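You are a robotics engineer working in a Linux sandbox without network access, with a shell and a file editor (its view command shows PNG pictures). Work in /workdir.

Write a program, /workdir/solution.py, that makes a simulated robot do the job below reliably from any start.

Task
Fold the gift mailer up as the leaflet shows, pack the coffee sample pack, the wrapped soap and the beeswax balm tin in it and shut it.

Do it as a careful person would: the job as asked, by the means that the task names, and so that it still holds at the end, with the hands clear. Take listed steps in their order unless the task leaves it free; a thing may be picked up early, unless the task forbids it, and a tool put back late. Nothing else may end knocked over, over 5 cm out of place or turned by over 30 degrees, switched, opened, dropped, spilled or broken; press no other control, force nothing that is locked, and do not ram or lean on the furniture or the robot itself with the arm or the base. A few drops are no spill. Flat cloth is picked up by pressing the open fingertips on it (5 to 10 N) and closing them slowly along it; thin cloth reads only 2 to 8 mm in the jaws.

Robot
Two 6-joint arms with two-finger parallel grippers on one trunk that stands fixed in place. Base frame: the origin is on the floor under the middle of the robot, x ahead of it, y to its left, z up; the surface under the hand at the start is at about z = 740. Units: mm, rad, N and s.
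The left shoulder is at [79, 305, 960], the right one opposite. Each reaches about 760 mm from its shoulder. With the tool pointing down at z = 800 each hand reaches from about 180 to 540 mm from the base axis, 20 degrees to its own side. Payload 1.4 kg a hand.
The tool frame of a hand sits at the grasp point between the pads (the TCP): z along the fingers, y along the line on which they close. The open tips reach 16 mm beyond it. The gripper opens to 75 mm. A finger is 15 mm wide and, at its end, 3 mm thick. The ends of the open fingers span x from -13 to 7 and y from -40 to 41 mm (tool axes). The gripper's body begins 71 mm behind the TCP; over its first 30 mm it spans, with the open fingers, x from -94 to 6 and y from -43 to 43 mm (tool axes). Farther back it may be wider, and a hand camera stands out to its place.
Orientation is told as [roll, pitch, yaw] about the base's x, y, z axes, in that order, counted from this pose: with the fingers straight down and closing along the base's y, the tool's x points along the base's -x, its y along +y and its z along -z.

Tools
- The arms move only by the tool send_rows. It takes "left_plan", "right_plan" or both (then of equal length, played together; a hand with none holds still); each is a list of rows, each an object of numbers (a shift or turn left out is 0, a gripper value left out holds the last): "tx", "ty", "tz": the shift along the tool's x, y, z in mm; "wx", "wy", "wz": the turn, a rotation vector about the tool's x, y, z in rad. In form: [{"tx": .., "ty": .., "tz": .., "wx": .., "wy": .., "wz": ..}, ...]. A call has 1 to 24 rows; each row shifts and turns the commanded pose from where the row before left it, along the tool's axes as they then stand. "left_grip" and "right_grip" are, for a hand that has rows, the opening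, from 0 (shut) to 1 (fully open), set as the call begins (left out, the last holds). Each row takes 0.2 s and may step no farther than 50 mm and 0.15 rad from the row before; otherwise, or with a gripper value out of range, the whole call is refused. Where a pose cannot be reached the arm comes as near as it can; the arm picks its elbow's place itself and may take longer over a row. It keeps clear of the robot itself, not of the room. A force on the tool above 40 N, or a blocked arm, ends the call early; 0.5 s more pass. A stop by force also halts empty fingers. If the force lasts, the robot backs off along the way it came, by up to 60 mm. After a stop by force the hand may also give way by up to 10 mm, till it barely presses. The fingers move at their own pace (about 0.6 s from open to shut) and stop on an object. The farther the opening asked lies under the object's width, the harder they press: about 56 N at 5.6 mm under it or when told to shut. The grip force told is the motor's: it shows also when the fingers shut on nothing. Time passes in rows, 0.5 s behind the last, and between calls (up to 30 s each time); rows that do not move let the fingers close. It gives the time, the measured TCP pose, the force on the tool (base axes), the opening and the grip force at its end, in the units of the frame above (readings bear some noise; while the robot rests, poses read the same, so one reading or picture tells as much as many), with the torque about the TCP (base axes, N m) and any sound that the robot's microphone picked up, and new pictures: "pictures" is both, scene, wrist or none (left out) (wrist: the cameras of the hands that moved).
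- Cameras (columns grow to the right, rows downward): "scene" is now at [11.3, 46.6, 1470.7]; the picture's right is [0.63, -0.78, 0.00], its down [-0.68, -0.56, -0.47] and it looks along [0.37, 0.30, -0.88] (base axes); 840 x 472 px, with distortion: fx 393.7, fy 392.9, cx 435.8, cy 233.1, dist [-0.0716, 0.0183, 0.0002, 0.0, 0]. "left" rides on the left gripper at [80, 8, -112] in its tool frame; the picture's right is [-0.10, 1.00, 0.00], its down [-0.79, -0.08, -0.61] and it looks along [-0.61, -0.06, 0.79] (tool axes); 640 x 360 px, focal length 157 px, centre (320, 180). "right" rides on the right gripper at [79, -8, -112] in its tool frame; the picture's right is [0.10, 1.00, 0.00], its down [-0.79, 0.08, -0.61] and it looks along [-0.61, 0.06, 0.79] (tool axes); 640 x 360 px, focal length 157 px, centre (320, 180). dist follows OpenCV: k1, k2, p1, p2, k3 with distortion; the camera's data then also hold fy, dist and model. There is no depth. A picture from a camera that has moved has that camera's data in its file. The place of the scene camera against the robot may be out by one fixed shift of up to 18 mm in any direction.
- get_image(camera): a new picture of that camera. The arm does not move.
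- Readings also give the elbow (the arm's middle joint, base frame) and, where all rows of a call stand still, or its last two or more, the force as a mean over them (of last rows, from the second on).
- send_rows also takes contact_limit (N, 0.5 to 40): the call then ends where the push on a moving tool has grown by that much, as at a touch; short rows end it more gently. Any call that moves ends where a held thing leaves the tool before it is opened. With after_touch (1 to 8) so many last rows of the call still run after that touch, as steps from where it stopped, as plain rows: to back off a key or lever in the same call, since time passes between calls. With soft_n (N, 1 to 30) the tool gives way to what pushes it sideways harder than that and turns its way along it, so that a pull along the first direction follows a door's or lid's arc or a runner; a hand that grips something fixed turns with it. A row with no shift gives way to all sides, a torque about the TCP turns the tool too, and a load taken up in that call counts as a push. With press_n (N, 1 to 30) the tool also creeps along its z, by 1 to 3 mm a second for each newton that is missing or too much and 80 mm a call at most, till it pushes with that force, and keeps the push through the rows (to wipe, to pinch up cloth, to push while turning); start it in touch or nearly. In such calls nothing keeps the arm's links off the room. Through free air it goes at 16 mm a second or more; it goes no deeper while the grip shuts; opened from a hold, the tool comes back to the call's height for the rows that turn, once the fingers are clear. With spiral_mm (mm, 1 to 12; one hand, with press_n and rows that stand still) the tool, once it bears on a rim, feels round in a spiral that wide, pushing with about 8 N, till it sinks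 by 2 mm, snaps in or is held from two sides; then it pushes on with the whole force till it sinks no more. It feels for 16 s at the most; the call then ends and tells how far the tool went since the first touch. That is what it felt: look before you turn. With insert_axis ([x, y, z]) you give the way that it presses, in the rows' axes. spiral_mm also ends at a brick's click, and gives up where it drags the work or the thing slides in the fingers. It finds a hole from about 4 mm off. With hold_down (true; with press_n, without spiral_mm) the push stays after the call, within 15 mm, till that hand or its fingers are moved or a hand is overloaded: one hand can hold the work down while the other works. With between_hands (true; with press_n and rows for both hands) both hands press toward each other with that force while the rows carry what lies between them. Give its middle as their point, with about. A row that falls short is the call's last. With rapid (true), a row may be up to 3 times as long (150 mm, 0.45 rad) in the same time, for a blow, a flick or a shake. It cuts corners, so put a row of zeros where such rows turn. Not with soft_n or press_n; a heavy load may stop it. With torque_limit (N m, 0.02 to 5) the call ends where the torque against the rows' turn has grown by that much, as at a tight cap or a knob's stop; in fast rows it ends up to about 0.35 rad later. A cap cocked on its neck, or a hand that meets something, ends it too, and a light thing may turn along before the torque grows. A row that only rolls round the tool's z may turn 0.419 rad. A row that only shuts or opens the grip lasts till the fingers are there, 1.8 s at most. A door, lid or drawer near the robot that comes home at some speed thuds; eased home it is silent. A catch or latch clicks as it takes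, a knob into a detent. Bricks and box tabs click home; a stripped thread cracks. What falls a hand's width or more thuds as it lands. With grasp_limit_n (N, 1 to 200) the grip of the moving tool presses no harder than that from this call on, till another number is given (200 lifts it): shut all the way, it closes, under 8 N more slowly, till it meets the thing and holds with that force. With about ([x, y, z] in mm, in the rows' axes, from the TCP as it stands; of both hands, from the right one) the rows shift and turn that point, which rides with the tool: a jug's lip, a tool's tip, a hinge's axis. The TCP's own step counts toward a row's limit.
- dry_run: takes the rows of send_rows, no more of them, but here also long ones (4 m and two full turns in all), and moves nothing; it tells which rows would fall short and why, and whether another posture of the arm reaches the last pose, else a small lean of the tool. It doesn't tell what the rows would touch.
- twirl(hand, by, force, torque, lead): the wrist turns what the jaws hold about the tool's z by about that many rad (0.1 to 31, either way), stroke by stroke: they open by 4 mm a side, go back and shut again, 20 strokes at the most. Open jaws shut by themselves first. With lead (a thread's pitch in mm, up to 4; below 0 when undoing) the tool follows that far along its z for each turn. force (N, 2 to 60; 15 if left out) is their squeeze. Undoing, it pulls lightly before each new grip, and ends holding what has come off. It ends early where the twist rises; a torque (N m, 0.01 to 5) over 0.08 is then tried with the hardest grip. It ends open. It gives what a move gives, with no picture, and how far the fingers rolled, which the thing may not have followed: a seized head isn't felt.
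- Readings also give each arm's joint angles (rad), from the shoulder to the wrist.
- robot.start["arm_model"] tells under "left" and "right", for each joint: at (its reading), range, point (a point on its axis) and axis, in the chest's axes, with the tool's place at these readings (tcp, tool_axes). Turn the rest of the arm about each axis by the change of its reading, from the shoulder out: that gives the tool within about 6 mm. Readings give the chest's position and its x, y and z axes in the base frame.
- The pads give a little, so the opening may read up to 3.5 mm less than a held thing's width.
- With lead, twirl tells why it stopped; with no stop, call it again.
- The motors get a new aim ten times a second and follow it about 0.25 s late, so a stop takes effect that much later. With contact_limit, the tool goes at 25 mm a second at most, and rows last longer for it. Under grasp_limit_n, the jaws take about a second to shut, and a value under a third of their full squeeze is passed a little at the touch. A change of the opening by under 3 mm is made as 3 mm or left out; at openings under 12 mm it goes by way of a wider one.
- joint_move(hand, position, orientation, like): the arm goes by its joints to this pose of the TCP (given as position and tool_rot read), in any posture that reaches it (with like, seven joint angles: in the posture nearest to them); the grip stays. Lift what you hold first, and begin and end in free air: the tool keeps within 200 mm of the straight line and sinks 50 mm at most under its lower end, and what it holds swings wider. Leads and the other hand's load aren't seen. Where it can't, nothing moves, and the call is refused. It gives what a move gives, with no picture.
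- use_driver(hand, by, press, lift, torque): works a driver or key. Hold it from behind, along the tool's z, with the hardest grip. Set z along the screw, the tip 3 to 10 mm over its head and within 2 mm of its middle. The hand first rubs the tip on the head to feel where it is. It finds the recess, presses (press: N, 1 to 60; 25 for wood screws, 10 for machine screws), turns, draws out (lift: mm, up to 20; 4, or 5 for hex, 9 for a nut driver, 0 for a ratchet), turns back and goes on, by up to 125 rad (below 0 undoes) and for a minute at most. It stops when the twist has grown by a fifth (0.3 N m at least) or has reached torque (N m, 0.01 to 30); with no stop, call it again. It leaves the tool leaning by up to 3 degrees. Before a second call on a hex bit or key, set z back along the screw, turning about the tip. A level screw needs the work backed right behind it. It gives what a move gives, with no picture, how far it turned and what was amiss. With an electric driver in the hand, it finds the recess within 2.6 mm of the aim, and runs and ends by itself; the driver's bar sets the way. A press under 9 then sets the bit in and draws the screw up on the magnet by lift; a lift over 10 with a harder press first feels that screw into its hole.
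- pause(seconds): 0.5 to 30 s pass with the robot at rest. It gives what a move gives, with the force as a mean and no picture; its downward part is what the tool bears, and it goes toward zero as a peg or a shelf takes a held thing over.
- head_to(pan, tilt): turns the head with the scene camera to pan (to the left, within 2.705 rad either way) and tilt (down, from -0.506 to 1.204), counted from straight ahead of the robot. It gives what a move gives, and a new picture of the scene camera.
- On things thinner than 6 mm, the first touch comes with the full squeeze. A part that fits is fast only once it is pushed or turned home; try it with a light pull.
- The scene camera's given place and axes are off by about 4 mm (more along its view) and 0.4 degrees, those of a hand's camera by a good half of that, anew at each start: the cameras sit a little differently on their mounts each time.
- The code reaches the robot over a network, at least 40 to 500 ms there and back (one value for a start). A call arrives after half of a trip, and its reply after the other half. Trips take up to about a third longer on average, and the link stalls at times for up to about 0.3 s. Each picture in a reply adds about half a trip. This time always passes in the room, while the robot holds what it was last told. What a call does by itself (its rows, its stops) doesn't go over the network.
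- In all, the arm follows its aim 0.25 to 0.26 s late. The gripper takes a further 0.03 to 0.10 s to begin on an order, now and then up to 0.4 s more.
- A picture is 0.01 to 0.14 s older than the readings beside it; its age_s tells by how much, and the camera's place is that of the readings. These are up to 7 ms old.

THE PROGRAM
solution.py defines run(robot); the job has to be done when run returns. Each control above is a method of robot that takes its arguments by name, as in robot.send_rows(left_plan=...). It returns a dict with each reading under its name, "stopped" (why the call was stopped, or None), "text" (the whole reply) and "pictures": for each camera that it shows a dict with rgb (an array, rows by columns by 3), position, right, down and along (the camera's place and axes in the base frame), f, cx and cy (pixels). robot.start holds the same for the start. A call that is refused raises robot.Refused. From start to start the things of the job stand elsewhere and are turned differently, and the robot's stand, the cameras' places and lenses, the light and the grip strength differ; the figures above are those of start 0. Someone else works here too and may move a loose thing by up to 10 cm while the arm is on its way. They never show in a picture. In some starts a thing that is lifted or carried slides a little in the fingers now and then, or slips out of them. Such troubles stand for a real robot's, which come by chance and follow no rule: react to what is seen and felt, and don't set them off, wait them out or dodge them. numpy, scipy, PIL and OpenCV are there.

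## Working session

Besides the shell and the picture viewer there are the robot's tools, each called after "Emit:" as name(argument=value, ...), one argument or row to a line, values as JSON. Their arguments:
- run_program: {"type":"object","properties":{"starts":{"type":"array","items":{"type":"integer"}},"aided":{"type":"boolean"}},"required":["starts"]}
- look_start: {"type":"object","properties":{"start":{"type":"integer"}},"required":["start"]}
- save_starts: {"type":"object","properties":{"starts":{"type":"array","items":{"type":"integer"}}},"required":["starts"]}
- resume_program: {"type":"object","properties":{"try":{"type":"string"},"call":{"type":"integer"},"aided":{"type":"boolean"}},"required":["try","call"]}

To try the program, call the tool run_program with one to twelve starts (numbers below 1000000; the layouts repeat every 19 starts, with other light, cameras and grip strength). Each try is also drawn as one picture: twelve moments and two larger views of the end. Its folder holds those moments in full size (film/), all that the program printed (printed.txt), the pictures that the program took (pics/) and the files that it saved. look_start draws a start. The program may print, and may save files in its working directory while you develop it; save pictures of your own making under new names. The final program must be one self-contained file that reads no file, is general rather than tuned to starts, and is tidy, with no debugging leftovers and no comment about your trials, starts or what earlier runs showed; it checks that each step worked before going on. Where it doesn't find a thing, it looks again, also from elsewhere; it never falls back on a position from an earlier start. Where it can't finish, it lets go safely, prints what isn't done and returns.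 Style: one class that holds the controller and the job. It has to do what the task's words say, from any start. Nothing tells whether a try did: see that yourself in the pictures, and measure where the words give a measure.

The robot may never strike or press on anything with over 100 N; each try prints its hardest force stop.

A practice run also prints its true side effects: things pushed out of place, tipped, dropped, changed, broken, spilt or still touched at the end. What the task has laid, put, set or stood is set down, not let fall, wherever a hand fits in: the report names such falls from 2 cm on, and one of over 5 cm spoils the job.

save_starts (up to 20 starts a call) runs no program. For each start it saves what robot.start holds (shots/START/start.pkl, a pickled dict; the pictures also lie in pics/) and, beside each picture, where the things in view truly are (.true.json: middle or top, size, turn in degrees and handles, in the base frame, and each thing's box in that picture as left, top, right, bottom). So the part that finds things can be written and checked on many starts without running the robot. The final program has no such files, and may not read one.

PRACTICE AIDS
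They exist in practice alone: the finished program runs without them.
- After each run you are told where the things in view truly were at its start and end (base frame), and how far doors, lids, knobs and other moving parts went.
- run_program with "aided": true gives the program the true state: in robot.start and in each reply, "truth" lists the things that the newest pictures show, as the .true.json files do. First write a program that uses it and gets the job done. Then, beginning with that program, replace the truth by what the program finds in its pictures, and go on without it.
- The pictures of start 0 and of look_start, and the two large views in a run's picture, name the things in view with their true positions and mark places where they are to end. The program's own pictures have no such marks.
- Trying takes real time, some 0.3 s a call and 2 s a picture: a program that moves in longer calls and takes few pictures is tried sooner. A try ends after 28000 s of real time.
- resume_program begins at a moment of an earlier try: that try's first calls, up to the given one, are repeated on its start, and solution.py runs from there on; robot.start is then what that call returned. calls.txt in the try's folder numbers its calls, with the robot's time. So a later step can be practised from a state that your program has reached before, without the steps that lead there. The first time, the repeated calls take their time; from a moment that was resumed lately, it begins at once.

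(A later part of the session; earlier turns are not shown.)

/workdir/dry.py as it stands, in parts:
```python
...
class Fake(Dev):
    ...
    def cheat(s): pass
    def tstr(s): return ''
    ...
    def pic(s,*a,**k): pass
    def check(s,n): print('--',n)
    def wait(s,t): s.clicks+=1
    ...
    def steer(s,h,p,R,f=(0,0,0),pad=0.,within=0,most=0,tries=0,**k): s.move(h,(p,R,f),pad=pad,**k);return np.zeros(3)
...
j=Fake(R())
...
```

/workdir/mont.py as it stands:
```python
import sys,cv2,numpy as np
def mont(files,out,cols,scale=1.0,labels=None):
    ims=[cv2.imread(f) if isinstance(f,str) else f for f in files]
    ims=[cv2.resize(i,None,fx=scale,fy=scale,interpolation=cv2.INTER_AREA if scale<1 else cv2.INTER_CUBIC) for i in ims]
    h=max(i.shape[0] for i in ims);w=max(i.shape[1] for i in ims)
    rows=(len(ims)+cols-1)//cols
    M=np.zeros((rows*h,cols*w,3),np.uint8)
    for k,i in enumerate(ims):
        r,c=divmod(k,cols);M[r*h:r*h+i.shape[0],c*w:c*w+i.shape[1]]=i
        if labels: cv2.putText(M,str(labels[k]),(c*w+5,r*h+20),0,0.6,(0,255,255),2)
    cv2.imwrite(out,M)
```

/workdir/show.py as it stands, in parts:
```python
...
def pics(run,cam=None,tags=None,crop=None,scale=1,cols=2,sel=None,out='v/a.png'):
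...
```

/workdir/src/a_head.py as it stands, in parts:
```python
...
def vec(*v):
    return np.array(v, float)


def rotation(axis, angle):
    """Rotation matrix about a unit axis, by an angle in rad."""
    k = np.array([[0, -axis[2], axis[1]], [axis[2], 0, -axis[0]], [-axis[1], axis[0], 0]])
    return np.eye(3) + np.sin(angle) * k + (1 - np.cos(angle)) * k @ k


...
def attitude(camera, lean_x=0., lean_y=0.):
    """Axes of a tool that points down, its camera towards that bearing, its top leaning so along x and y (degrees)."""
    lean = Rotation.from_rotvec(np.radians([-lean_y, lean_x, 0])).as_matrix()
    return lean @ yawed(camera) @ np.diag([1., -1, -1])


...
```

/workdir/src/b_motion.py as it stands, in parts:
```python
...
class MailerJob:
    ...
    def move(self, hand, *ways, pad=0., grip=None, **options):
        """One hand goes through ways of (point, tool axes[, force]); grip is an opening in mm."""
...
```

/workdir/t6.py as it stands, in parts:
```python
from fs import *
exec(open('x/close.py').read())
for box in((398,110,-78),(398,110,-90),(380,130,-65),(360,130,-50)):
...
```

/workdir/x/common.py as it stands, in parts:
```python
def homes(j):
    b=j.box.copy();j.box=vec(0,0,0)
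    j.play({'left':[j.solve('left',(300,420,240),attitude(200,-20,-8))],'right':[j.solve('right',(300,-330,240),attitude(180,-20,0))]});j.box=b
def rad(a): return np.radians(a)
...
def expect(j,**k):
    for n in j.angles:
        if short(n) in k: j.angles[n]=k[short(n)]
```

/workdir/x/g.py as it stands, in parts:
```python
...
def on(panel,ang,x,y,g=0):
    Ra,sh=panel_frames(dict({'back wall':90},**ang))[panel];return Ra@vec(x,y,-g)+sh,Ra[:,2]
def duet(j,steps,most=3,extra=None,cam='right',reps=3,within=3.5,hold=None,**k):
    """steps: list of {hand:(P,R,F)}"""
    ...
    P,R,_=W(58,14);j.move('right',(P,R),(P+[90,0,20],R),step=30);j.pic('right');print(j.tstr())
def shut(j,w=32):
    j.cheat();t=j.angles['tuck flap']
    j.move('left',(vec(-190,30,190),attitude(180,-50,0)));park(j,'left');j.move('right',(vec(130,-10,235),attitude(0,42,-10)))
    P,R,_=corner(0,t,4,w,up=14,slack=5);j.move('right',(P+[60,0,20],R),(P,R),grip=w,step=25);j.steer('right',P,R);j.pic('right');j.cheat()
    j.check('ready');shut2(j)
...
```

```bash
cd /workdir && cat x/sides.py x/pack.py x/a.py x/b.py; tail -n 5 x/g.py; cat mk.py dry.py show.py off.py; ls runs | tail -5; ls runs/076*
```

```text
def take_lid(j,s,N=6):
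    h,o=hands(s);a=j.angles['back wall']
    j.move(o,lid_way(s,a,97,back=100),lid_way(s,a+3,92,back=50),grip=60,step=30)
    j.steer(o,*lid_way(s,a+5,90),step=20)
    j.move(o,lid_way(s,90),grip=0,grasp_limit_n=200,step=8);j.wait(.5);expect(j,bw=89,l=3)
    j.steer(o,*lid_way(s,92),vec(0,0,-N),step=8,within=3);j.pic(o);print(j.tstr(),j.reading[o+'_opening']);j.cheat()
def drop_lid(j,s):
    h,o=hands(s)
    j.move(o,lid_way(s,92));j.grip(o,60);j.move(o,lid_way(s,90,96,back=100))
def ears2(j,s):
    h,o=hands(s)
    w=ear_way(j,s,-1)
    def go(*ways):
        j.move(h,*ways,step=12,say=False);j.pic(h);print(j.tip(h)-ways[-1][0],j.force(h).round(),j.tstr())
    j.move(h,w(0,30,48,7,dz=90),w(0,30,48,7),grip=0,step=30,say=False)
    j.move(h,w(0,19,48,9),w(30,9,48,12,.7),w(60,5,45,15,1),step=12,say=False)
    go(w(90,4,42,15,1.1),w(115,6,42,15,1.2),w(140,8,42,15,1.3));j.wait(5)
    j.move(h,w(115,6,42,15,1),w(85,6,42,15),w(60,12,45,15),w(40,12,45,15,r=60),step=25,say=False)
    w=ear_way(j,s,1)
    j.move(h,w(0,-10,48,8,dz=5,r=75),w(0,26,48,5,r=70),w(0,26,48,5),step=30,say=False)
    j.move(h,w(0,13,48,5),w(30,8,48,12,.7),w(60,7,45,22,1),step=12,say=False)
    go(w(90,4,42,33,1.1,r=33),w(115,4,40,40,1.3,r=32),w(140,5,40,44,1.5,r=32));j.wait(5)
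    j.move(h,w(115,4,40,40,1,r=32),w(85,6,42,33,r=32),w(60,14,45,25),w(40,14,45,20,r=60),w(40,14,45,20,dz=80,r=80),step=25,say=False);j.pic(h);print(j.tstr())
def side(j,s):
    h,o=hands(s);sg=1 if A(s,0,0)[:,1]@vec(s,0,0)>0 else -1
    X=lambda x,z:vec(s*x,0,z);F=lambda x,z:vec(s*x,0,z)
    def W(al,fi,r,lx,ly,n,t=0): p=rad(al+fi);return chain(s,al,fi*.7,fi*.3,r,2)+(0,-16,0),A(s,lx,ly),F(-n*np.sin(p)+t*np.cos(p),n*np.cos(p)+t*np.sin(p))
    def go(*w,**k): j.move(h,*w,say=False,**k);j.pic(h);print(j.tip(h,k.get('pad',0))-w[-1][0],j.force(h).round(),j.reading[h+'_opening'],j.tstr())
    j.move(h,(X(235,130),A(s,30,15)),(X(230,40),A(s,40,15)),pad=-3*sg,grip=0,step=30)
    j.steer(h,X(222,8),A(s,50,15),pad=-3*sg)
    P,R=lid_way(s,92);j.steer(o,P+[0,0,32],R,step=10,within=3)
    j.move(h,(X(186,8),A(s,50,15)),(X(186,25),A(s,48,15)),pad=-3*sg,step=15)
    j.move(o,(P,R),(P,R,(0,0,-3)),(P,R,(0,0,-6)),step=10);j.pic(h);print(j.tstr());j.cheat();expect(j,bw=89,l=3)
    go(W(20,10,36,45,15,.7),W(50,16,38,42,18,1),W(75,20,38,35,28,1.2),W(90,30,36,32,34,1.8),pad=-3*sg,step=15)
    go(W(90,55,35,28,38,2.5),pad=-28*sg,grip=50,step=10)
    go(W(90,75,35,26,40,2.8),W(90,92,35,22,40,2.8,.5),pad=-28*sg,step=10)
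    for op,x,y,z,l,n in((46,94,-4,38,10,2.5),(39,92,2,28,3,2),(28,91,6,22,0,1.2)):
        j.steer(h,vec(s*x,y,z),A(s,l,38),F(-1,-n),pad=op/2*sg,grip=op,step=8,within=4,most=2,tries=2);j.pic(h);print(j.tstr())
    j.check('straddle%d'%s)
def lock(j,s):
    h,o=hands(s);R=A(s,0,38)
    def say(t): j.pic(h);print(t,j.tstr(),j.tip(h),j.reading[h+'_opening'],j.reading[h+'_grip_force'])
    P=vec(s*85.5,8,24);c=j.clicks
    for op in (9.2,8.9,8.6,9.):
        j.steer(h,P,R,vec(0,0,-.7),step=8,within=3)
        j.grip(h,op);say('pinch')
        j.move(h,(P-(0,0,10),R,(0,3,-14)),step=8);j.wait(1.5);say('drag')
        if j.clicks>c: break
        j.move(h,(j.tip(h),R),step=12);j.grip(h,14)
    P=j.tip(h);j.move(h,(P,R),step=12);j.grip(h,24)
    j.move(h,(P-R[:,2]*110,R),(vec(s*150,-60,200),A(s,10,30)),step=25);say('out')
def shift(j,goal,s=1):
    h,o=hands(s);take_lid(j,s);b0=j.box.copy();path=[];P,R=lid_way(s,91)
    for f in np.linspace(0,1,6):
        j.box=b0+f*(np.array(goal)-b0);path.append(j.solve(o,P+[0,0,4],R))
    j.play({o:path},step=25);j.steer(o,P,R);drop_lid(j,s);homes(j);j.pic();j.cheat()
def room(j,h,P,R):
    try: q=MailerJob.solve(j,h,P,R)
    except Unfinished: return -1
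    return min(j.platform_gap(h,q)-15,j.inverse(h,*j.forward(h,q)[:2])[1])
def pack(j,name,width,along,slot,lean_in,h='right',lean=36,N=20,up=2):
    t=j.T()[name];p=j.to_box(t['centre']);b=t['yaw']+along-j.box[2];P=vec(p[0],p[1],15)
    att=lambda b:attitude(b,lean*np.cos(rad(b)),lean*np.sin(rad(b)))
    R=att(max(b+np.arange(0,360,15 if along==999 else 180),key=lambda b:min(room(j,h,P+[0,0,z],att(b)) for z in(0,110))))
    j.move(h,(P+[0,0,110],R),grip=min(75,width+22));j.pic(h,'pick');j.steer(h,P+[0,0,25],R,step=20);j.steer(h,P,R,step=10)
    j.move(h,(P-[0,0,8],R),(P-[0,0,8],R,(0,0,-4)),step=6);z=j.tip(h)[2];print('touch',j.tip(h)-P,z);P[2]=z+up;j.move(h,(P+[0,0,3],R));j.steer(h,P,R,within=1)
    w=j.grip(h,0,N);j.wait(.6);print(name,j.reading[h+'_opening'],j.reading[h+'_grip_force']);w=j.reading[h+'_opening']
    R2=A(1,lean_in,lean);Q=vec(*slot,7+up+(up>2)*3+width/2*np.sin(rad(abs(lean_in))))
    j.move(h,(P+[0,0,20],R),step=10);j.pic(h,'up');j.move(h,(P+[0,0,75],R),step=20);R3=A(1,lean_in,46);j.move(h,(Q+[0,-60,75],R3),step=25);j.pic(h,'over');j.steer(h,Q+[0,-6,62],R3,step=15);j.move(h,(Q+[0,-2,25],A(1,lean_in,40)),step=15)
    j.steer(h,Q+[0,0,2],R2,step=10,most=1.5);j.grip(h,w+7);j.pic(h,'set')
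    j.move(h,(Q+[0,-6,25],R2),(Q+[0,-25,65],R3),(Q+[0,-80,120],R3),step=15);homes(j);j.pic();j.cheat()
    print(j.tstr(),*[(n[:5],j.to_box(t['centre']).round(),t['yaw']-round(j.box[2]),t['tilt']) for n,t in j.T().items() if n.split()[-1] in('pack','soap','tin')])
def front(j):
    j.cheat();hold(j,'left',(0,35),attitude(180,-5,28));w=arc((0,-49),(0,-1),180)
    x=vec(-25,0,0);w=arc((-25,-49),(0,-1),180)
    j.move('right',w(3,75,45,dz=70),w(3,75,45),w(6,47,45),grip=0,step=25)
    for ways in([w(20,44,45,1),w(40,43,45,2),w(60,43,45,2.5)],[w(80,43,35,3),w(100,43,25,4)],[w(120,43,20,4.5),w(135,43,20,5)],[w(140,43,20,7)]):
        j.move('right',*ways,step=15);j.pic()
    print(j.tstr());j.wait(8)
    j.move('right',w(125,43,20,3),w(100,43,20,1),w(65,43,25),w(65,110,25),step=25);park(j,'right');unhold(j);park(j,'left');j.pic();print(j.tstr())
def back(j):
    j.cheat();rock(j,'left',vec(-20,189.8,CARD),lambda a:attitude(180,0,-a),sg=-1,w=62);j.check('tuck')
    hold(j,'right',(-112,-12),attitude(-90-j.box[2],-42,-12));w=arc((-40,49),(0,1),180)
    j.move('left',w(1,218,45,dz=70),w(1,218,45),w(1.5,189,45),grip=0,step=25)
    for ways in([w(10,185,45),w(30,178,45,.5),w(50,172,45,.7)],[w(60,120,50,1.2),w(62,80,50,2),w(62,42,50,3)],[w(80,42,40,3.5),w(100,42,35,4.5)],[w(120,42,25,5),w(135,42,20,6)],[w(140,42,20,8)]):
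        j.move('left',*ways,step=20);j.pic()
    print(j.tstr());j.wait(8)
    j.move('left',w(125,42,25,3),w(100,42,35,1),w(60,42,45),w(45,120,45),step=25);unhold(j);homes(j);j.pic();print(j.tstr())
def main(j):
    j.offset=OFF17
    homes(j);j.pic()
    spin(j,(380,180,12));j.check('A')
    j.cheat();rock(j,'left',vec(-30,-42,CARD),lambda a:attitude(180,0,a));j.check('rock')
    front(j);j.check('front');back(j);j.check('back')
def walls(j):
    j.cheat()
    hold(j,'left',(-15,10),attitude(180,-5,35),N=16)
    w=arc((30,-49),(0,-1),180)
    j.move('right',w(3,75,45,dz=70),w(3,75,45),w(6,47,45),grip=0,step=25,say=False)
    j.move('right',w(20,44,45,1),w(40,43,45,2),w(60,43,45,2.5),w(80,43,45,3),w(100,43,48,4),w(120,43,52,4.5),w(135,43,56,5),step=15,say=False)
    P,R,_=w(139,42,58);j.move('right',(P,R,(0,3,-6)),(P,R,(0,4,-11)),step=10);j.pic()
    unhold(j)
    w=arc((-30,49),(0,1),180)
    j.move('left',w(1,218,40,dz=45),w(1,218,45),w(1.5,189,45),grip=0,step=25,say=False)
    j.move('left',w(10,185,45),w(30,178,45,.5),w(50,172,45,.7),w(70,166,45,1),step=25);j.pic();print(j.tstr());j.wait(2)
    j.move('left',w(50,172,45,.5),w(30,178,50),w(3,170,60),step=25,say=False);j.pic();print(j.tstr())
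    for ways in([w(4,100,60)],[w(7,42,60,.5)],[w(25,42,60,1.5),w(45,42,60,2.5)],[w(60,42,55,3),w(80,42,45,3.5),w(100,42,40,4.5)],[w(120,42,35,5),w(135,42,35,6),w(140,42,35,8)]):
        j.move('left',*ways,step=20,say=False);j.pic();print(j.tip('left')-ways[-1][0],j.force('left').round(),j.tstr())
    print(j.tip('right')-P);j.wait(8)
    j.move('left',w(125,42,35,3),w(100,42,40,1),w(70,42,45),w(55,60,45),w(45,120,45),step=25,say=False)
    w=arc((30,-49),(0,-1),180)
    j.move('right',w(135,42,56,4),w(110,43,50,1.5),w(65,43,45),w(65,110,45),step=25,say=False);homes(j);j.pic();print(j.tstr(),j.T()['front wall']['now'] if 'front wall' in j.T() else '')
def main(j):
    walls(j);j.check('walls')
    j.move('right',rear(91,0,10),pad=-22,step=8);j.wait(8);j.pic('right');print(j.tstr())
    P,R,_=rear(90,0,0);j.move('right',(P,R),(P+[0,0,20],R),(P+[60,0,90],R),pad=-22,step=12);j.pic('right');print(j.tstr())
    homes(j);j.wait(10);j.pic();print(j.tstr())
def main(j):
    expect(j,tf=72,llw=91);shut(j)
"""mk.py exp.py [run ckname] -> dev solution.py"""
import sys,glob,base64,pickle
s=''.join(open(f).read() for f in sorted(glob.glob('src/[a-y]_*.py')))+open('src/dev.py').read()
st=''
if len(sys.argv)>2:
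    f=glob.glob(f'runs/{sys.argv[2]}*/ck_{sys.argv[3]}.pkl')[0];b=open(f,'rb').read();st=base64.b64encode(b).decode();print(f.split('/')[1],'call',pickle.loads(b)[0])
open('solution.py','w').write(s+f'STATE={st!r}\n'+open('x/common.py').read()+open(sys.argv[1]).read())
"""dry.py [start] : run solution.py's main offline (ideal arms, box stays where the script thinks); reports reach/guard trouble"""
import sys,pickle,numpy as np
G={'__name__':'sol'};exec(open('solution.py').read(),G);globals().update(G)
from scipy.spatial.transform import Rotation
import dv
FREE={};HP={}
def hit(s,h,q):
    q=q+s.offset[h];op=round(s.reading[h+'_opening'])
    if op not in HP: HP[op]=dv.handpts(op)
    P,l=HP[op];t,R,_,_=s.forward(h,q);m=SPHERES[:,0]<5
    W=s.to_box(np.r_[t+P[l>0]@R.T,s.spheres(h,q)[m]]);r=np.r_[np.zeros((l>0).sum()),SPHERES[m,4]];lab=np.r_[l[l>0],[4]*m.sum()];best=(99,'')
    if np.linalg.norm(W[0])>420: return best
    for n,(Rr,t) in panel_frames(s.angles).items():
        tall=n.endswith(('lid','wing','flap'))
        side=n.endswith(('outer wall','top','inner wall'))
        if n=='base' or side and s.angles[n.split()[0]+' outer wall']<80 or n in IGN: continue
        k=(lab>=(2 if n.endswith('ear') else 1));Q=(W[k]-t)@Rr;near=np.abs(Q[:,2])-r[k]<15
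        if not near.any(): continue
        d=np.hypot(dv.polydist(Q[near,:2],PANELS[n][3]),Q[near,2]-1.35)-r[k][near]-1.35;i=d.argmin()
        if d[i]<best[0]: best=(round(d[i]),n+':'+'tip finger body cam arm'.split()[lab[k][near][i]])
    return best
class Fake(Dev):
    quiet=True
    def cheat(s): pass
    def tstr(s): return ''
    def T(s): return {n:dict(centre=c,yaw=-81,tilt=0) for n,c in (('coffee sample pack',(437,-128,756)),('wrapped soap',(351,-141,756)),('beeswax balm tin',(279,-152,756)))}
    def pic(s,*a,**k): pass
    def check(s,n): print('--',n)
    def wait(s,t): s.clicks+=1
    def grip(s,h,w,limit=200): s.reading[h+'_opening']=w or 42*(limit<20);return w
    def steer(s,h,p,R,f=(0,0,0),pad=0.,within=0,most=0,tries=0,**k): s.move(h,(p,R,f),pad=pad,**k);return np.zeros(3)
    def tip(s,h,pad=0.):
        t,R,_,_=s.forward(h,FREE.get(s.aim[h].tobytes(),s.aim[h])+s.offset[h]);return s.to_box(t+R@vec(0,pad,TIP))
    def joints(s,h): return s.aim[h] if 'aim' in s.__dict__ else MailerJob.joints(s,h)
    def solve(s,hand,p,R,force=(0,0,0),pad=0.):
        try:
            q=MailerJob.solve(s,hand,p,R,force,pad);FREE[q.tobytes()]=MailerJob.solve(s,hand,p,R,(0,0,0),pad);return q
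        except Unfinished:
            R2=yawed(s.box[2])@R;q,m=s.inverse(hand,s.to_world(p)-R2@vec(0,pad,TIP),R2);print('REACH',hand,np.array(p,float),round(m),np.degrees(q).round());return q
    def play(s,paths,step=40,grips=None,**o):
        g=p=999;c=(99,'');fr=lambda q:FREE.get(q.tobytes(),q)
        for h,w in (grips or {}).items(): s.reading[h+'_opening']=w
        for i in range(max(map(len,paths.values()))):
            goal={h:(paths[h][min(i,len(paths[h])-1)] if h in paths else s.aim[h]) for h in HANDS}
            for f in np.linspace(0,1,6):
                q={h:s.aim[h]+f*(goal[h]-s.aim[h]) for h in HANDS};g=min(g,s.arm_gap(q['left'],q['right']));p=min(p,*[s.platform_gap(h,q[h]) for h in paths])
            for h in paths:
                a,b=fr(s.aim[h]),fr(goal[h]);c=min(c,*[hit(s,h,a+f*(b-a))+(i,round(f,1)) for f in np.linspace(0,1,2+int(np.abs(b-a).max()/.05))])
            s.aim=goal
        for h,w in (grips or {}).items(): s.reading[h+'_opening']=w or 50*(o.get('grasp_limit_n',200)<20)
        if c[0]<CLEAR: print('HIT',list(paths),[s.to_box(s.forward(h,fr(s.aim[h])+s.offset[h])[0]).round() for h in paths],c)
        if g<8 or p<15: print('GUARD',list(paths),[s.tip(h) for h in paths],'arm',round(g),'platform',round(p))
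        return True
import os;IGN=os.environ.get('IGN','').split(',');CLEAR=float(os.environ.get('CLEAR',1))
class R: start=pickle.load(open('shots/17/start.pkl','rb'));n=0
j=Fake(R())
if STATE: j.__dict__.update({k:v for k,v in pickle.loads(base64.b64decode(STATE))[1].items() if k!='chain'})
if len(sys.argv)>1: j.box=np.array(eval(sys.argv[1]),float)
import builtins;pr=builtins.print
G['print']=lambda *a,**k:None
main(j)
import sys,pickle,cv2,numpy as np,glob
from mont import mont
def last(): return sorted(glob.glob('runs/*'))[-1]
def pics(run,cam=None,tags=None,crop=None,scale=1,cols=2,sel=None,out='v/a.png'):
    run=run if '/' in run else glob.glob(f'runs/{run}*')[0]
    L=pickle.load(open(run+'/log.pkl','rb'));ims=[];lab=[]
    for t,d in L:
        for c,p in d['pictures'].items():
            if cam and c not in cam: continue
            if tags and not t.startswith(tuple(tags)): continue
            im=p['rgb'][...,::-1]
            if c!='scene': im=im[::-1,::-1]
            if crop: im=im[crop[1]:crop[3],crop[0]:crop[2]]
            ims.append(np.ascontiguousarray(im));lab.append(t+' '+c[0])
    if sel: ims=[ims[i] for i in sel];lab=[lab[i] for i in sel]
    mont(ims,out,cols,scale,lab)
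"""offline MailerJob"""
import glob,pickle
_s=''.join(open(f).read() for f in sorted(glob.glob('/workdir/src/[a-y]_*.py')))
exec(_s)
np.set_printoptions(precision=1,suppress=True,linewidth=200)
class FakeRobot:
    def __init__(s,n=17): s.start=pickle.load(open(f'/workdir/shots/{n}/start.pkl','rb'))
def job(n=17): return MailerJob(FakeRobot(n))
072_start17
073_start17
074_start17
075_start17
076_start17
calls.txt
ck_ready.pkl
film
film.png
log.pkl
pics
printed.txt
solution.py
```

View /workdir/start0/pics/000_scene.png

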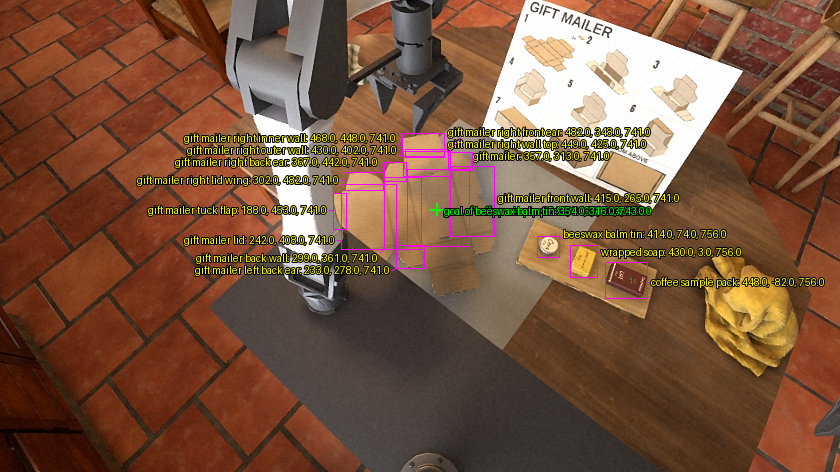

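```bash
cd /workdir && cat runs/076*/printed.txt; python -c "
from show import *
pics('076',['right'],crop=(130,20,510,340),scale=.8,cols=5,sel=[0,2,6,10,14,18,22,24,26,28])
"; python - <<E
import pickle
print(pickle.load(open('runs/076_start17/ck_ready.pkl','rb'))[0])
E
```

```text
 steer [  0.   39.7 176.3] err [-1.5 -1.   2.5]
checkpoint ready 510 box 397,110,-79 fw=90 bw=90 tf=71 llw=92 lwt=82 liw=98 rlw=91 row=90 rwt=84 riw=95
r [-1.5  0.6  2. ] [ 0.  -0.1 -0.8] box 397,110,-79 fw=90 bw=90 l=2 tf=84 llw=92 rlw=91
r [-1.8 -0.8  2.1] [-0.1  0.2 -1.8] box 397,110,-79 fw=90 bw=90 l=4 tf=92 llw=92 rlw=91
r [-1.6 -7.3 -5.6] [-0.2  0.7 -2.4] box 397,110,-79 fw=90 bw=90 l=5 tf=93 llw=92 rlw=91
r [-1.4 -7.1 -4.4] [-0.7  0.4 -3.2] box 397,110,-79 fw=90 bw=90 l=5 tf=93 llw=92 rlw=91
r [ -1.1 -10.4 -10.8] [-1.   0.1 -3.8] box 397,110,-79 fw=90 bw=90 l=7 tf=94 llw=92 rlw=91
r [-1.2 -9.2 -9.8] [-1.5  0.1 -4.8] box 397,110,-79 fw=90 bw=91 l=8 tf=93 llw=92 rlw=91
r [ -0.9 -13.7 -16.2] [-1.4  0.5 -5.1] box 397,110,-79 fw=90 bw=91 l=11 tf=95 llw=92 rlw=91
r [ -1.  -15.3 -15.9] [-1.3  0.8 -5.2] box 397,110,-79 fw=90 bw=91 l=10 tf=96 llw=92 rlw=91
r [ -0.5 -25.5 -25.4] [-1.3  1.2 -5.3] box 397,110,-79 fw=90 bw=91 l=9 tf=105 llw=92 rlw=91
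r [ -0.5 -25.5 -24.9] [-1.2  1.3 -5.3] box 397,110,-79 fw=90 bw=91 l=9 tf=105 llw=92 rlw=91
r [  2.4 -33.2 -35.4] [-1.2  1.8 -5.3] box 398,112,-79 fw=90 bw=91 l=9 tf=111 llw=92 rlw=91
r [  2.5 -33.7 -35.3] [-1.2  2.  -5.3] box 398,112,-79 fw=90 bw=91 l=9 tf=112 llw=92 rlw=91
r [  3.1 -40.8 -44. ] [-1.2  2.5 -5.1] box 398,112,-79 fw=90 bw=91 l=8 tf=120 llw=92 rlw=91
r [  3.  -40.9 -43.8] [-1.2  2.6 -5.1] box 398,112,-79 fw=90 bw=91 l=8 tf=120 llw=92 rlw=91
r [  3.2 -43.7 -50.8] [-1.2  2.8 -4.9] box 398,112,-79 fw=90 bw=91 l=8 tf=124 llw=92 rlw=91
r [  3.2 -43.7 -50.8] [-1.3  3.1 -4.8] box 398,112,-79 fw=90 bw=91 l=8 tf=124 llw=92 rlw=91
r [  3.2 -45.5 -55.9] [-1.3  3.4 -4.6] box 398,112,-79 fw=90 bw=91 l=8 tf=126 llw=92 rlw=91
r [  3.2 -45.5 -56. ] [-1.3  3.5 -4.5] box 398,112,-79 fw=90 bw=91 l=8 tf=126 llw=92 rlw=91
r [  3.6 -47.2 -61.2] [-1.3  3.6 -4.4] box 398,112,-79 fw=90 bw=91 l=8 tf=128 llw=92 rlw=91
r [  3.5 -47.2 -61.1] [-1.3  3.7 -4.4] box 398,112,-79 fw=90 bw=91 l=8 tf=128 llw=92 rlw=91
r [  4.6 -50.2 -64. ] [-1.3  3.5 -4.4] box 398,113,-79 fw=90 bw=91 l=8 tf=130 llw=92 rlw=91
r [  4.5 -50.  -64. ] [-1.3  3.5 -4.4] box 398,113,-79 fw=90 bw=91 l=8 tf=130 llw=92 rlw=91
rear tip [ -2.7  31.5 146. ]
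box 390,110,-80 fw=90 bw=92 l=63 tf=91 llw=92 lwt=82 liw=98 rlw=91 row=90 rwt=84 riw=95
 steer [  0.  -18.   75.2] err [ 0.2 -0.2  0.8]
box 388,109,-80 fw=90 bw=92 l=72 tf=77 llw=92 lwt=82 liw=98 rlw=91 row=90 rwt=84 riw=95
 steer [  0.  -20.1  66.9] err [-1.2 -0.7  1.1]
box 388,109,-80 fw=90 bw=92 l=80 tf=73 llw=92 lwt=82 liw=98 rlw=91 row=90 rwt=84 riw=95
 steer [  0.  -21.   59.6] err [-0.3 -0.5 -3. ]
box 388,109,-80 fw=90 bw=92 l=83 tf=65 llw=92 lwt=82 liw=98 rlw=91 row=90 rwt=84 riw=95
box 388,109,-80 fw=91 bw=92 l=85 tf=57 llw=92 lwt=82 liw=98 rlw=91 row=90 rwt=84 riw=95
box 388,108,-80 fw=91 bw=91 l=52 tf=64 llw=92 lwt=82 liw=98 rlw=91 row=90 rwt=84 riw=95
box 388,108,-80 fw=91 bw=91 l=52 tf=64 llw=92 low=90 lwt=82 rlw=91
510
```

View /workdir/v/a.png

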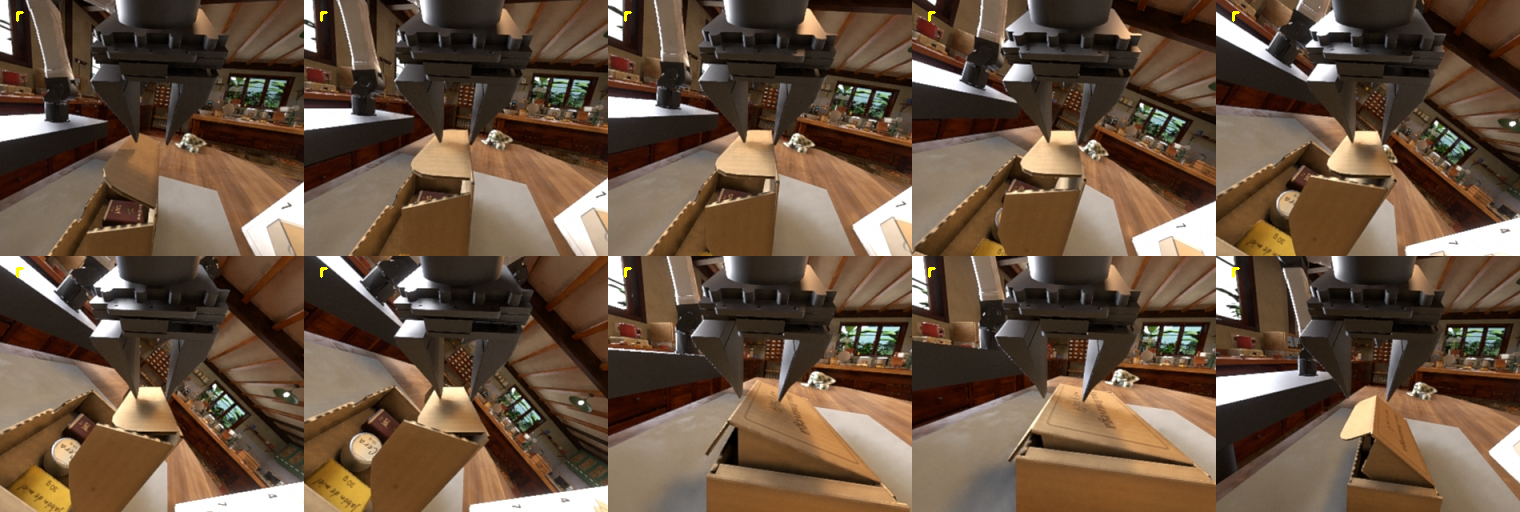

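```bash
cd /workdir && tail -n 32 runs/072*/solution.py | cut -c1-330; cat runs/072*/printed.txt | cut -c1-200 | tail -30; cat dv.py
```

```text
    for st in steps:
        p={h:[j.solve(h,P,R,F+extra[h])] for h,(P,R,F) in st.items()}
        for _ in range(3):
            if j.play(p,step=12,**k): break
        j.pic(cam);out=[]
        for h,(P,R,F) in st.items():
            e=P-j.tip(h);out+=[h[0],e,F+extra[h]];extra[h]=extra[h]+.7*spring(j,h,P)@e;extra[h]*=min(1,most/max(1e-6,np.linalg.norm(extra[h])))
        print(*out,' '.join(t for t in j.tstr().split() if t[0] not in'rl' or t[:2] in('l=',) or t[:3] in('rlw','llw')))
    return extra
def bend_tuck(j):
    def W(t,l):
        P,R=tuck_way(-1,t,l,r=24);return {'right':(P,R,-4*UP)}
    duet(j,[W(45,0),W(62,0),W(78,0),W(78,0)],most=2);j.wait(3)
    P,R=tuck_way(-1,45,0,r=24);j.move('right',(P,R,-2*UP),(P,R));j.grip('right',30);j.move('right',(P-R[:,2]*60,R),step=20);j.pic('right');print(j.tstr());j.cheat()
def lid_tip(l,F=2.6,g=2,r=38):
    P,n=on('lid',{'lid':l},-3,101.9+r,g);return P,rotation(vec(1,0,0),rad(-8))@attitude(180,-54,0),F*(.8*n-.2*UP)
def tuck_tip(l,t,N,T=0,g=3,r=34):
    P,n=on('tuck flap',{'lid':l,'tuck flap':t},5,196.8+r,g)
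    return P,rotation(vec(1,0,0),rad(np.clip((l+t-50)*.4,0,42)))@attitude(0,54,0),N*n+T*np.cross(n,vec(1,0,0))
def shut(j):
    j.cheat();P,R,_=tuck_tip(0,42,0,g=14);j.move('right',(P+[40,0,30],R),(P,R),grip=0,step=25);j.steer('right',P,R)
    x=duet(j,[{'right':tuck_tip(*a)} for a in((0,44,.3,-.2),(5,52,1,-.6),(12,62,1.8,-.8),(20,70,2.4,-.7),(28,76,2.7,-.5),(34,80,2.9,-.4))],most=2.5);expect(j,l=34,tf=80)
    P,R,_=lid_tip(33,g=14);j.move('left',(P-R[:,2]*70+[0,15,0],R),grip=0,step=30);j.steer('left',P,R);j.move('left',lid_tip(33,0),step=8)
    j.x=x;j.check('ready');shut2(j)
def shut2(j):
    x=duet(j,[{'left':lid_tip(l,a),'right':tuck_tip(l,t,b,c)} for l,t,a,b,c in((36,82,2,3,-1),(42,90,3,3.2,-1),(48,99,3.5,3.4,-.8),(53,108,3.8,3.5,-.6),(56,111,3.8,3.5,-.5),(61,111,3.8,3.5,-.5),(65,110,3.8,3.5,-.5),(69,108,4,3.3,-.5))],extra=j.x,most=2.5)
    P,R,_=tuck_tip(69,108,0);a=lid_tip(69,5);j.move('left',(a[0],a[1],a[2]+x['left']));j.move('right',(P+[0,-12,3],R),(P+[40,-40,40],R),step=12);expect(j,l=68,tf=104)
    x=duet(j,[{'left':lid_tip(l,a)} for l,a in((70,5),(76,6),(83,6),(90,7))],extra=x,most=2.5)
    j.move('left',lid_tip(91,14),step=8);j.wait(8);j.pic('right');print(j.tstr())
    P,R,_=lid_tip(90);j.move('left',(P,R),(P+[0,0,20],R),(P+[-30,0,90],R),step=12);j.pic('right');print(j.tstr());homes(j);j.wait(10);j.pic();print(j.tstr())
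def main(j):
    shut(j)
 steer [  5.   37.7 184.7] err [-0.2 -0.   2.4]
r [-1.5 -1.2  5.8] [ 0.  -0.1 -0.4] box 397,115,-78 bw=90 l=3 tf=45 llw=90 rlw=89
r [-1.6 -3.3  0.8] [ 0.3 -0.4 -0.3] box 397,114,-78 tilt 1 bw=91 l=6 tf=45 llw=90 rlw=89
r [-1.6 -5.1 -3. ] [ 0.2 -0.4 -1. ] box 397,114,-78 tilt 1 fw=90 bw=92 l=11 tf=51 llw=90 rlw=89
r [-0.6 -5.  -2.9] [-0.2 -0.3 -1.8] box 397,114,-78 fw=90 l=20 tf=60 llw=90 rlw=89
r [ 2.6  1.6 -2.3] [-0.3 -0.3 -2. ] box 397,114,-78 fw=90 l=28 tf=70 llw=90 rlw=89
r [ 1.6  0.8 -2.5] [-0.2  0.4 -2.3] box 397,114,-78 fw=90 l=35 tf=70 llw=90 rlw=89
 steer [-3.  41.2 94.5] err [1.2 0.9 1.7]
checkpoint ready 479 box 397,114,-78 fw=90 bw=91 l=37 tf=67 lfe=89 llw=90 low=90 lwt=82 liw=98 rlw=89 rwt=84
l [2.6 0.4 5.7] [ 0.  -1.3 -1.3] r [-3.7 -6.5 -3.5] [-0.4  1.6 -2.6] box 397,114,-78 fw=90 bw=92 l=45 tf=54 llw=90 rlw=89
l [2.3 3.6 5.2] [-0.3 -2.  -1. ] r [-1.2 -5.8 -5.2] [-1.6  2.2 -2.9] box 397,115,-78 fw=90 bw=92 l=54 tf=47 llw=90 rlw=89
l [1.8 7.8 5.4] [-0.4 -1.9 -0.6] r [-1.  -4.6 -4.8] [-1.9  2.7 -2.7] box 397,115,-78 fw=90 bw=91 l=65 tf=44 llw=90 rlw=89
l [2.7 4.6 3.9] [-0.5 -1.4 -0.8] r [ -1.  -11.4 -12. ] [-1.9  3.2 -2.2] box 397,115,-78 fw=90 bw=91 l=66 tf=44 llw=90 rlw=89
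l [1.7 2.7 3.9] [-0.2 -1.  -0.9] r [ -0.8 -11.5 -13.4] [-1.7  3.2 -2.1] box 397,115,-78 fw=90 bw=92 l=68 tf=44 llw=90 rlw=89
l [1.3 1.2 3.5] [-0.3 -0.9 -1. ] r [  0.4 -13.7 -15.9] [-1.7  3.5 -1.8] box 397,115,-78 fw=90 bw=91 l=71 tf=44 llw=90 rlw=89
l [1.8 1.3 3.4] [-0.4 -0.9 -1.1] r [ -0.  -15.8 -15.9] [-1.6  3.5 -1.8] box 397,115,-78 fw=90 bw=91 l=75 tf=44 llw=90 rlw=89
l [2.  3.  3.6] [-0.4 -0.8 -1.3] r [  0.7 -15.1 -15.9] [-1.4  2.7 -1.7] box 397,115,-78 fw=90 bw=91 l=80 tf=44 llw=90 rlw=89
l [1.7 2.1 3.5] [-0.3 -1.  -2.3] box 391,112,-81 fw=90 bw=91 l=79 tf=44 llw=90 rlw=89
l [1.6 0.4 1.4] [-0.4 -0.8 -3.4] box 391,112,-81 fw=90 bw=91 l=81 tf=44 llw=90 rlw=89
l [-0.4 -5.5 -2.2] [-0.1 -0.2 -3.5] box 391,112,-81 fw=90 bw=91 l=81 tf=44 llw=90 rlw=89
l [-1.6 -8.3 -4.7] [ 0.2 -0.1 -4.9] box 391,112,-81 fw=90 bw=91 l=85 tf=43 llw=90 rlw=89
box 391,112,-81 fw=90 bw=92 l=86 tf=42 llw=90 low=90 lwt=82 liw=98 rlw=89 rwt=84 riw=95
box 391,112,-81 fw=90 l=62 tf=42 llw=90 low=90 lwt=82 liw=98 rlw=89 row=90 rwt=84 riw=95
box 391,112,-81 fw=90 l=52 tf=42 llw=90 low=90 lwt=82 liw=98 rlw=89 row=90 rwt=84
"""offline design helpers"""
import sys;sys.path.insert(0,'/workdir/src')
from a_head import *
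from L import Chain,MODEL,balls,GUARD
from mont import mont
np.set_printoptions(precision=1,suppress=True,linewidth=200)
CH={h:Chain(MODEL[h]) for h in MODEL}
def handpts(op):
    P=[];lab=[]
    for s in (1,-1):
        for d in list(np.arange(0,60,4))+[60,66,73,80,87]:
            w=4+.9*d if d<=50 else min(94,49+(d-50)*3);t=3+.3*d if d<60 else 28
            for x in np.linspace(6,-w,int(w/6)+2):
                for y in (0,t): P.append((x,s*(op/2+y),16-d));lab.append(0 if d<14 else 1)
    for x in np.linspace(6,-94,11):
        for y in np.linspace(-43,43,9):
            for z in(-71,-86,-101): P.append((x,y,z));lab.append(2)
    for a in np.arange(0,6.28,.4):
        for z in range(-101,-200,-12): P.append((-44+35*np.cos(a),35*np.sin(a),z));lab.append(2)
    for x in(62,80,98):
        for y in(-22,0,22):
            for z in(-100,-118,-136): P.append((x,y,z));lab.append(3)
    for x in range(10,62,8): P.append((x,0,-122));lab.append(3)
    return np.array(P),np.array(lab)
def polydist(P2,poly):
    a=np.array(poly,float);b=np.roll(a,-1,0);d=b-a
    t=np.clip(((P2[:,None]-a)*d).sum(2)/(d*d).sum(1),0,1);D=np.linalg.norm(P2[:,None]-a-t[...,None]*d,axis=2).min(1)
    y=P2[:,1:2];cr=((a[:,1]>y)!=(b[:,1]>y))&(P2[:,:1]<a[:,0]+(y-a[:,1])*d[:,0]/np.where(d[:,1]==0,1,d[:,1]))
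    return np.where(cr.sum(1)%2==1,0,D)
def world(tip,R,op,off): 
    P,l=handpts(op);return np.array(tip)+(P-off)@R.T,l
def clear(tip,R,op,ang,off=(0,0,16),lim=8):
    W,l=world(tip,R,op,off);out={}
    for n,(Rr,t) in panel_frames(ang).items():
        Q=(W-t)@Rr;d=np.hypot(polydist(Q[:,:2],PANELS[n][3]),Q[:,2]-1.35)-1.35;d[l==0]+=0
        i=d.argmin()
        if d[i]<lim: out[n]=(round(d[i]),'tip finger body cam'.split()[l[i]])
    z=W[l>1,2].min()
    if z<30: out['low']=round(z)
    return out
def ikq(h,box,tip,R,off=(0,0,16)):
    Rb=yawed(box[2]);R=Rb@R;p=vec(box[0],box[1],740)+Rb@np.array(tip,float)-R@np.array(off,float)
    az=np.arctan2(p[1]-(300 if h=='left' else -300),p[0]-60)*(-1 if h=='left' else 1)
    q,e=CH[h].ik(p,R,vec(az,.6,1.4,.9,1.57,0),80);m=np.minimum(q-CH[h].rng[:,0],CH[h].rng[:,1]-q)
    return q,e,np.degrees(m.min()),m.argmin()+1
def gapq(ql,qr):
    a=balls(CH['left'],ql);b=balls(CH['right'],qr);return (np.linalg.norm(a[:,None]-b,axis=2)-GUARD[:,4]-GUARD[:,4][:,None]).min()
def view(ang,hands,title='',sc=.8):
    ims=[]
    for ax,(u,v) in enumerate((((1,0,0),(0,1,0)),((1,0,0),(0,0,1)),((0,1,0),(0,0,1)))):
        im=np.full((340,400,3),255,np.uint8);M=np.array([u,v],float).T*[sc,-sc];o=(200,200 if ax==0 else 300)
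        for n,(R,t) in panel_frames(ang).items():
            P=np.c_[PANELS[n][3],np.full(len(PANELS[n][3]),1.35)]@R.T+t;cv2.polylines(im,[(P@M+o).astype(np.int32)],True,(40,110,170),1,cv2.LINE_AA)
        for k,a in enumerate(hands):
            W,l=world(*a)
            for p in (W@M+o).astype(int): cv2.circle(im,tuple(int(x) for x in p),1,((200,0,0),(0,140,0))[k%2],-1)
        cv2.putText(im,title+' '+('xy','xz','yz')[ax],(5,14),0,.45,(0,0,0));ims.append(im)
    return np.hstack(ims)
```

```bash
cd /workdir && python - <<'E'
s=open('x/close.py').read()
i=s.index('def shut(j,w=32):')
s=s[:i]+'''def lid_tip(l,r,F=0,T=0,g=3):
    P,n=on('lid',{'lid':l},0,101.9+r,g);return P,rotation(vec(1,0,0),rad(-10))@attitude(180,-50,0),F*n+T*np.cross(vec(1,0,0),n)
def tuck_tip(l,t,N=0,T=0,g=3,r=33):
    P,n=on('tuck flap',{'lid':l,'tuck flap':t},0,196.8+r,g)
    return P,rotation(vec(1,0,0),rad(40))@attitude(0,45,0),N*n+T*np.cross(n,vec(1,0,0))
def shut(j):
    j.cheat()
    j.move('right',(vec(60,20,215),attitude(0,42,-10)),(vec(90,-90,150),tuck_tip(0,0)[1]),grip=0)
    P,R,_=lid_tip(0,75,g=25);j.move('left',(vec(-60,90,200),R),(P,R),grip=0,step=30);j.steer('left',lid_tip(0,75,g=14)[0],R)
    x=duet(j,[{'left':lid_tip(l,r,f,f*.5,g)} for l,r,f,g in((4,74,.4,8),(12,70,.8,7),(22,62,1.2,5),(32,52,1.7,4),(42,43,2.4,3),(50,37,3.2,3))],most=2)
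    expect(j,l=50);P,R,_=tuck_tip(50,72,g=14);j.steer('right',P,R);j.pic('right');j.x=x
    j.check('ready');shut2(j)
def shut2(j):
    x=duet(j,[{'left':lid_tip(l,37,a,a*.3),'right':tuck_tip(l,t,b)} for l,t,a,b in((50,78,2.5,.7),(50,88,1.7,1.9),(50,98,1.9,3),(50,108,2.6,4.1),(53,112,3.3,4.5),(58,111,3.5,4.4),(63,110,3.6,4.2),(68,108,3.6,4))],extra=j.x,most=2.5)
    P,R,_=tuck_tip(68,106);a=lid_tip(69,37,5);j.move('left',(a[0],a[1],a[2]+x['left']));j.move('right',(P+[0,-8,3],R),(P+[20,-40,30],R),step=12);expect(j,l=68,tf=104);j.pic('right');print(j.tstr())
    j.check('in')
    x=duet(j,[{'left':lid_tip(l,r,a,-.3*a)} for l,r,a in((72,45,5),(78,55,5),(84,65,5),(90,72,6))],extra=x,most=3)
    j.move('left',lid_tip(91,72,12),step=8);j.wait(8);j.pic('right');print(j.tstr())
    P,R,_=lid_tip(90,72);j.move('left',(P,R),(P+[0,0,20],R),(P+[-30,0,90],R),step=12);j.pic('right');print(j.tstr());homes(j);j.wait(10);j.pic();print(j.tstr())
'''
open('x/close.py','w').write(s)
E
cat x/sides.py x/pack.py x/close.py > x/g.py; cat >> x/g.py <<'E'
def main(j):
    shut(j)
E
python mk.py x/g.py 076 ready; python dry.py
```

```text
076_start17 call 510
HIT ['left'] [array([-12.,  55., 139.])] (-1, 'tuck flap:finger', 0, np.float64(1.0))
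HIT ['left'] [array([-12.,  44., 135.])] (-1, 'tuck flap:finger', 0, np.float64(0.0))
HIT ['left'] [array([-12.,  33., 124.])] (-1, 'lid:finger', 0, np.float64(0.5))
HIT ['left'] [array([-12.,  28., 111.])] (-1, 'tuck flap:body', 0, np.float64(1.0))
HIT ['left'] [array([-12.,  25.,  99.])] (-1, 'tuck flap:body', 0, np.float64(0.0))
HIT ['left'] [array([-12.,  25.,  92.])] (-1, 'tuck flap:body', 0, np.float64(0.0))
-- ready
HIT ['left', 'right'] [array([-12.,  25.,  92.]), array([ 11., -56., 102.])] (-1, 'tuck flap:finger', 0, np.float64(1.0))
HIT ['left', 'right'] [array([-12.,  25.,  92.]), array([ 11., -52.,  98.])] (-1, 'tuck flap:finger', 0, np.float64(0.0))
HIT ['left', 'right'] [array([-12.,  25.,  92.]), array([ 11., -47.,  95.])] (-1, 'tuck flap:finger', 0, np.float64(0.0))
HIT ['left', 'right'] [array([-12.,  24.,  90.]), array([ 11., -47.,  89.])] (-1, 'tuck flap:finger', 0, np.float64(0.0))
HIT ['left', 'right'] [array([-12.,  22.,  88.]), array([ 11., -49.,  82.])] (-1, 'lid:finger', 0, np.float64(1.0))
HIT ['left', 'right'] [array([-12.,  20.,  85.]), array([ 11., -51.,  74.])] (-1, 'lid:finger', 0, np.float64(0.0))
HIT ['left', 'right'] [array([-12.,  18.,  82.]), array([ 11., -53.,  66.])] (-1, 'lid:finger', 0, np.float64(0.0))
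HIT ['left'] [array([-12.,  18.,  82.])] (-1, 'lid:finger', 0, np.float64(0.0))
HIT ['right'] [array([ 31., -94.,  96.])] (-1, 'tuck flap:finger', 0, np.float64(0.0))
-- in
HIT ['left'] [array([-12.,  -2.,  80.])] (-1, 'lid:finger', 0, np.float64(1.0))
HIT ['left'] [array([-12., -13.,  76.])] (-1, 'lid:finger', 0, np.float64(0.0))
HIT ['left'] [array([-12., -21.,  69.])] (-1, 'lid:finger', 0, np.float64(0.0))
HIT ['left'] [array([-12., -21.,  68.])] (-1, 'lid:finger', 0, np.float64(0.0))
HIT ['left'] [array([-42., -21., 159.])] (-1, 'lid:finger', 0, np.float64(0.0))
GUARD ['left'] [array([-30. , -23. , 148.6])] arm -1 platform 137
```

```bash
cd /workdir && sed -i 's/(P+\[20,-40,30\],R),step=12)/(P+[20,-40,30],R),(P+[90,-60,60],R),step=12)/' x/close.py && cat x/sides.py x/pack.py x/close.py > x/g.py; cat >> x/g.py <<'E'
def main(j):
    shut(j)
E
python mk.py x/g.py 076 ready; python dry.py | grep -v HIT
```

```text
076_start17 call 510
-- ready
-- in
```

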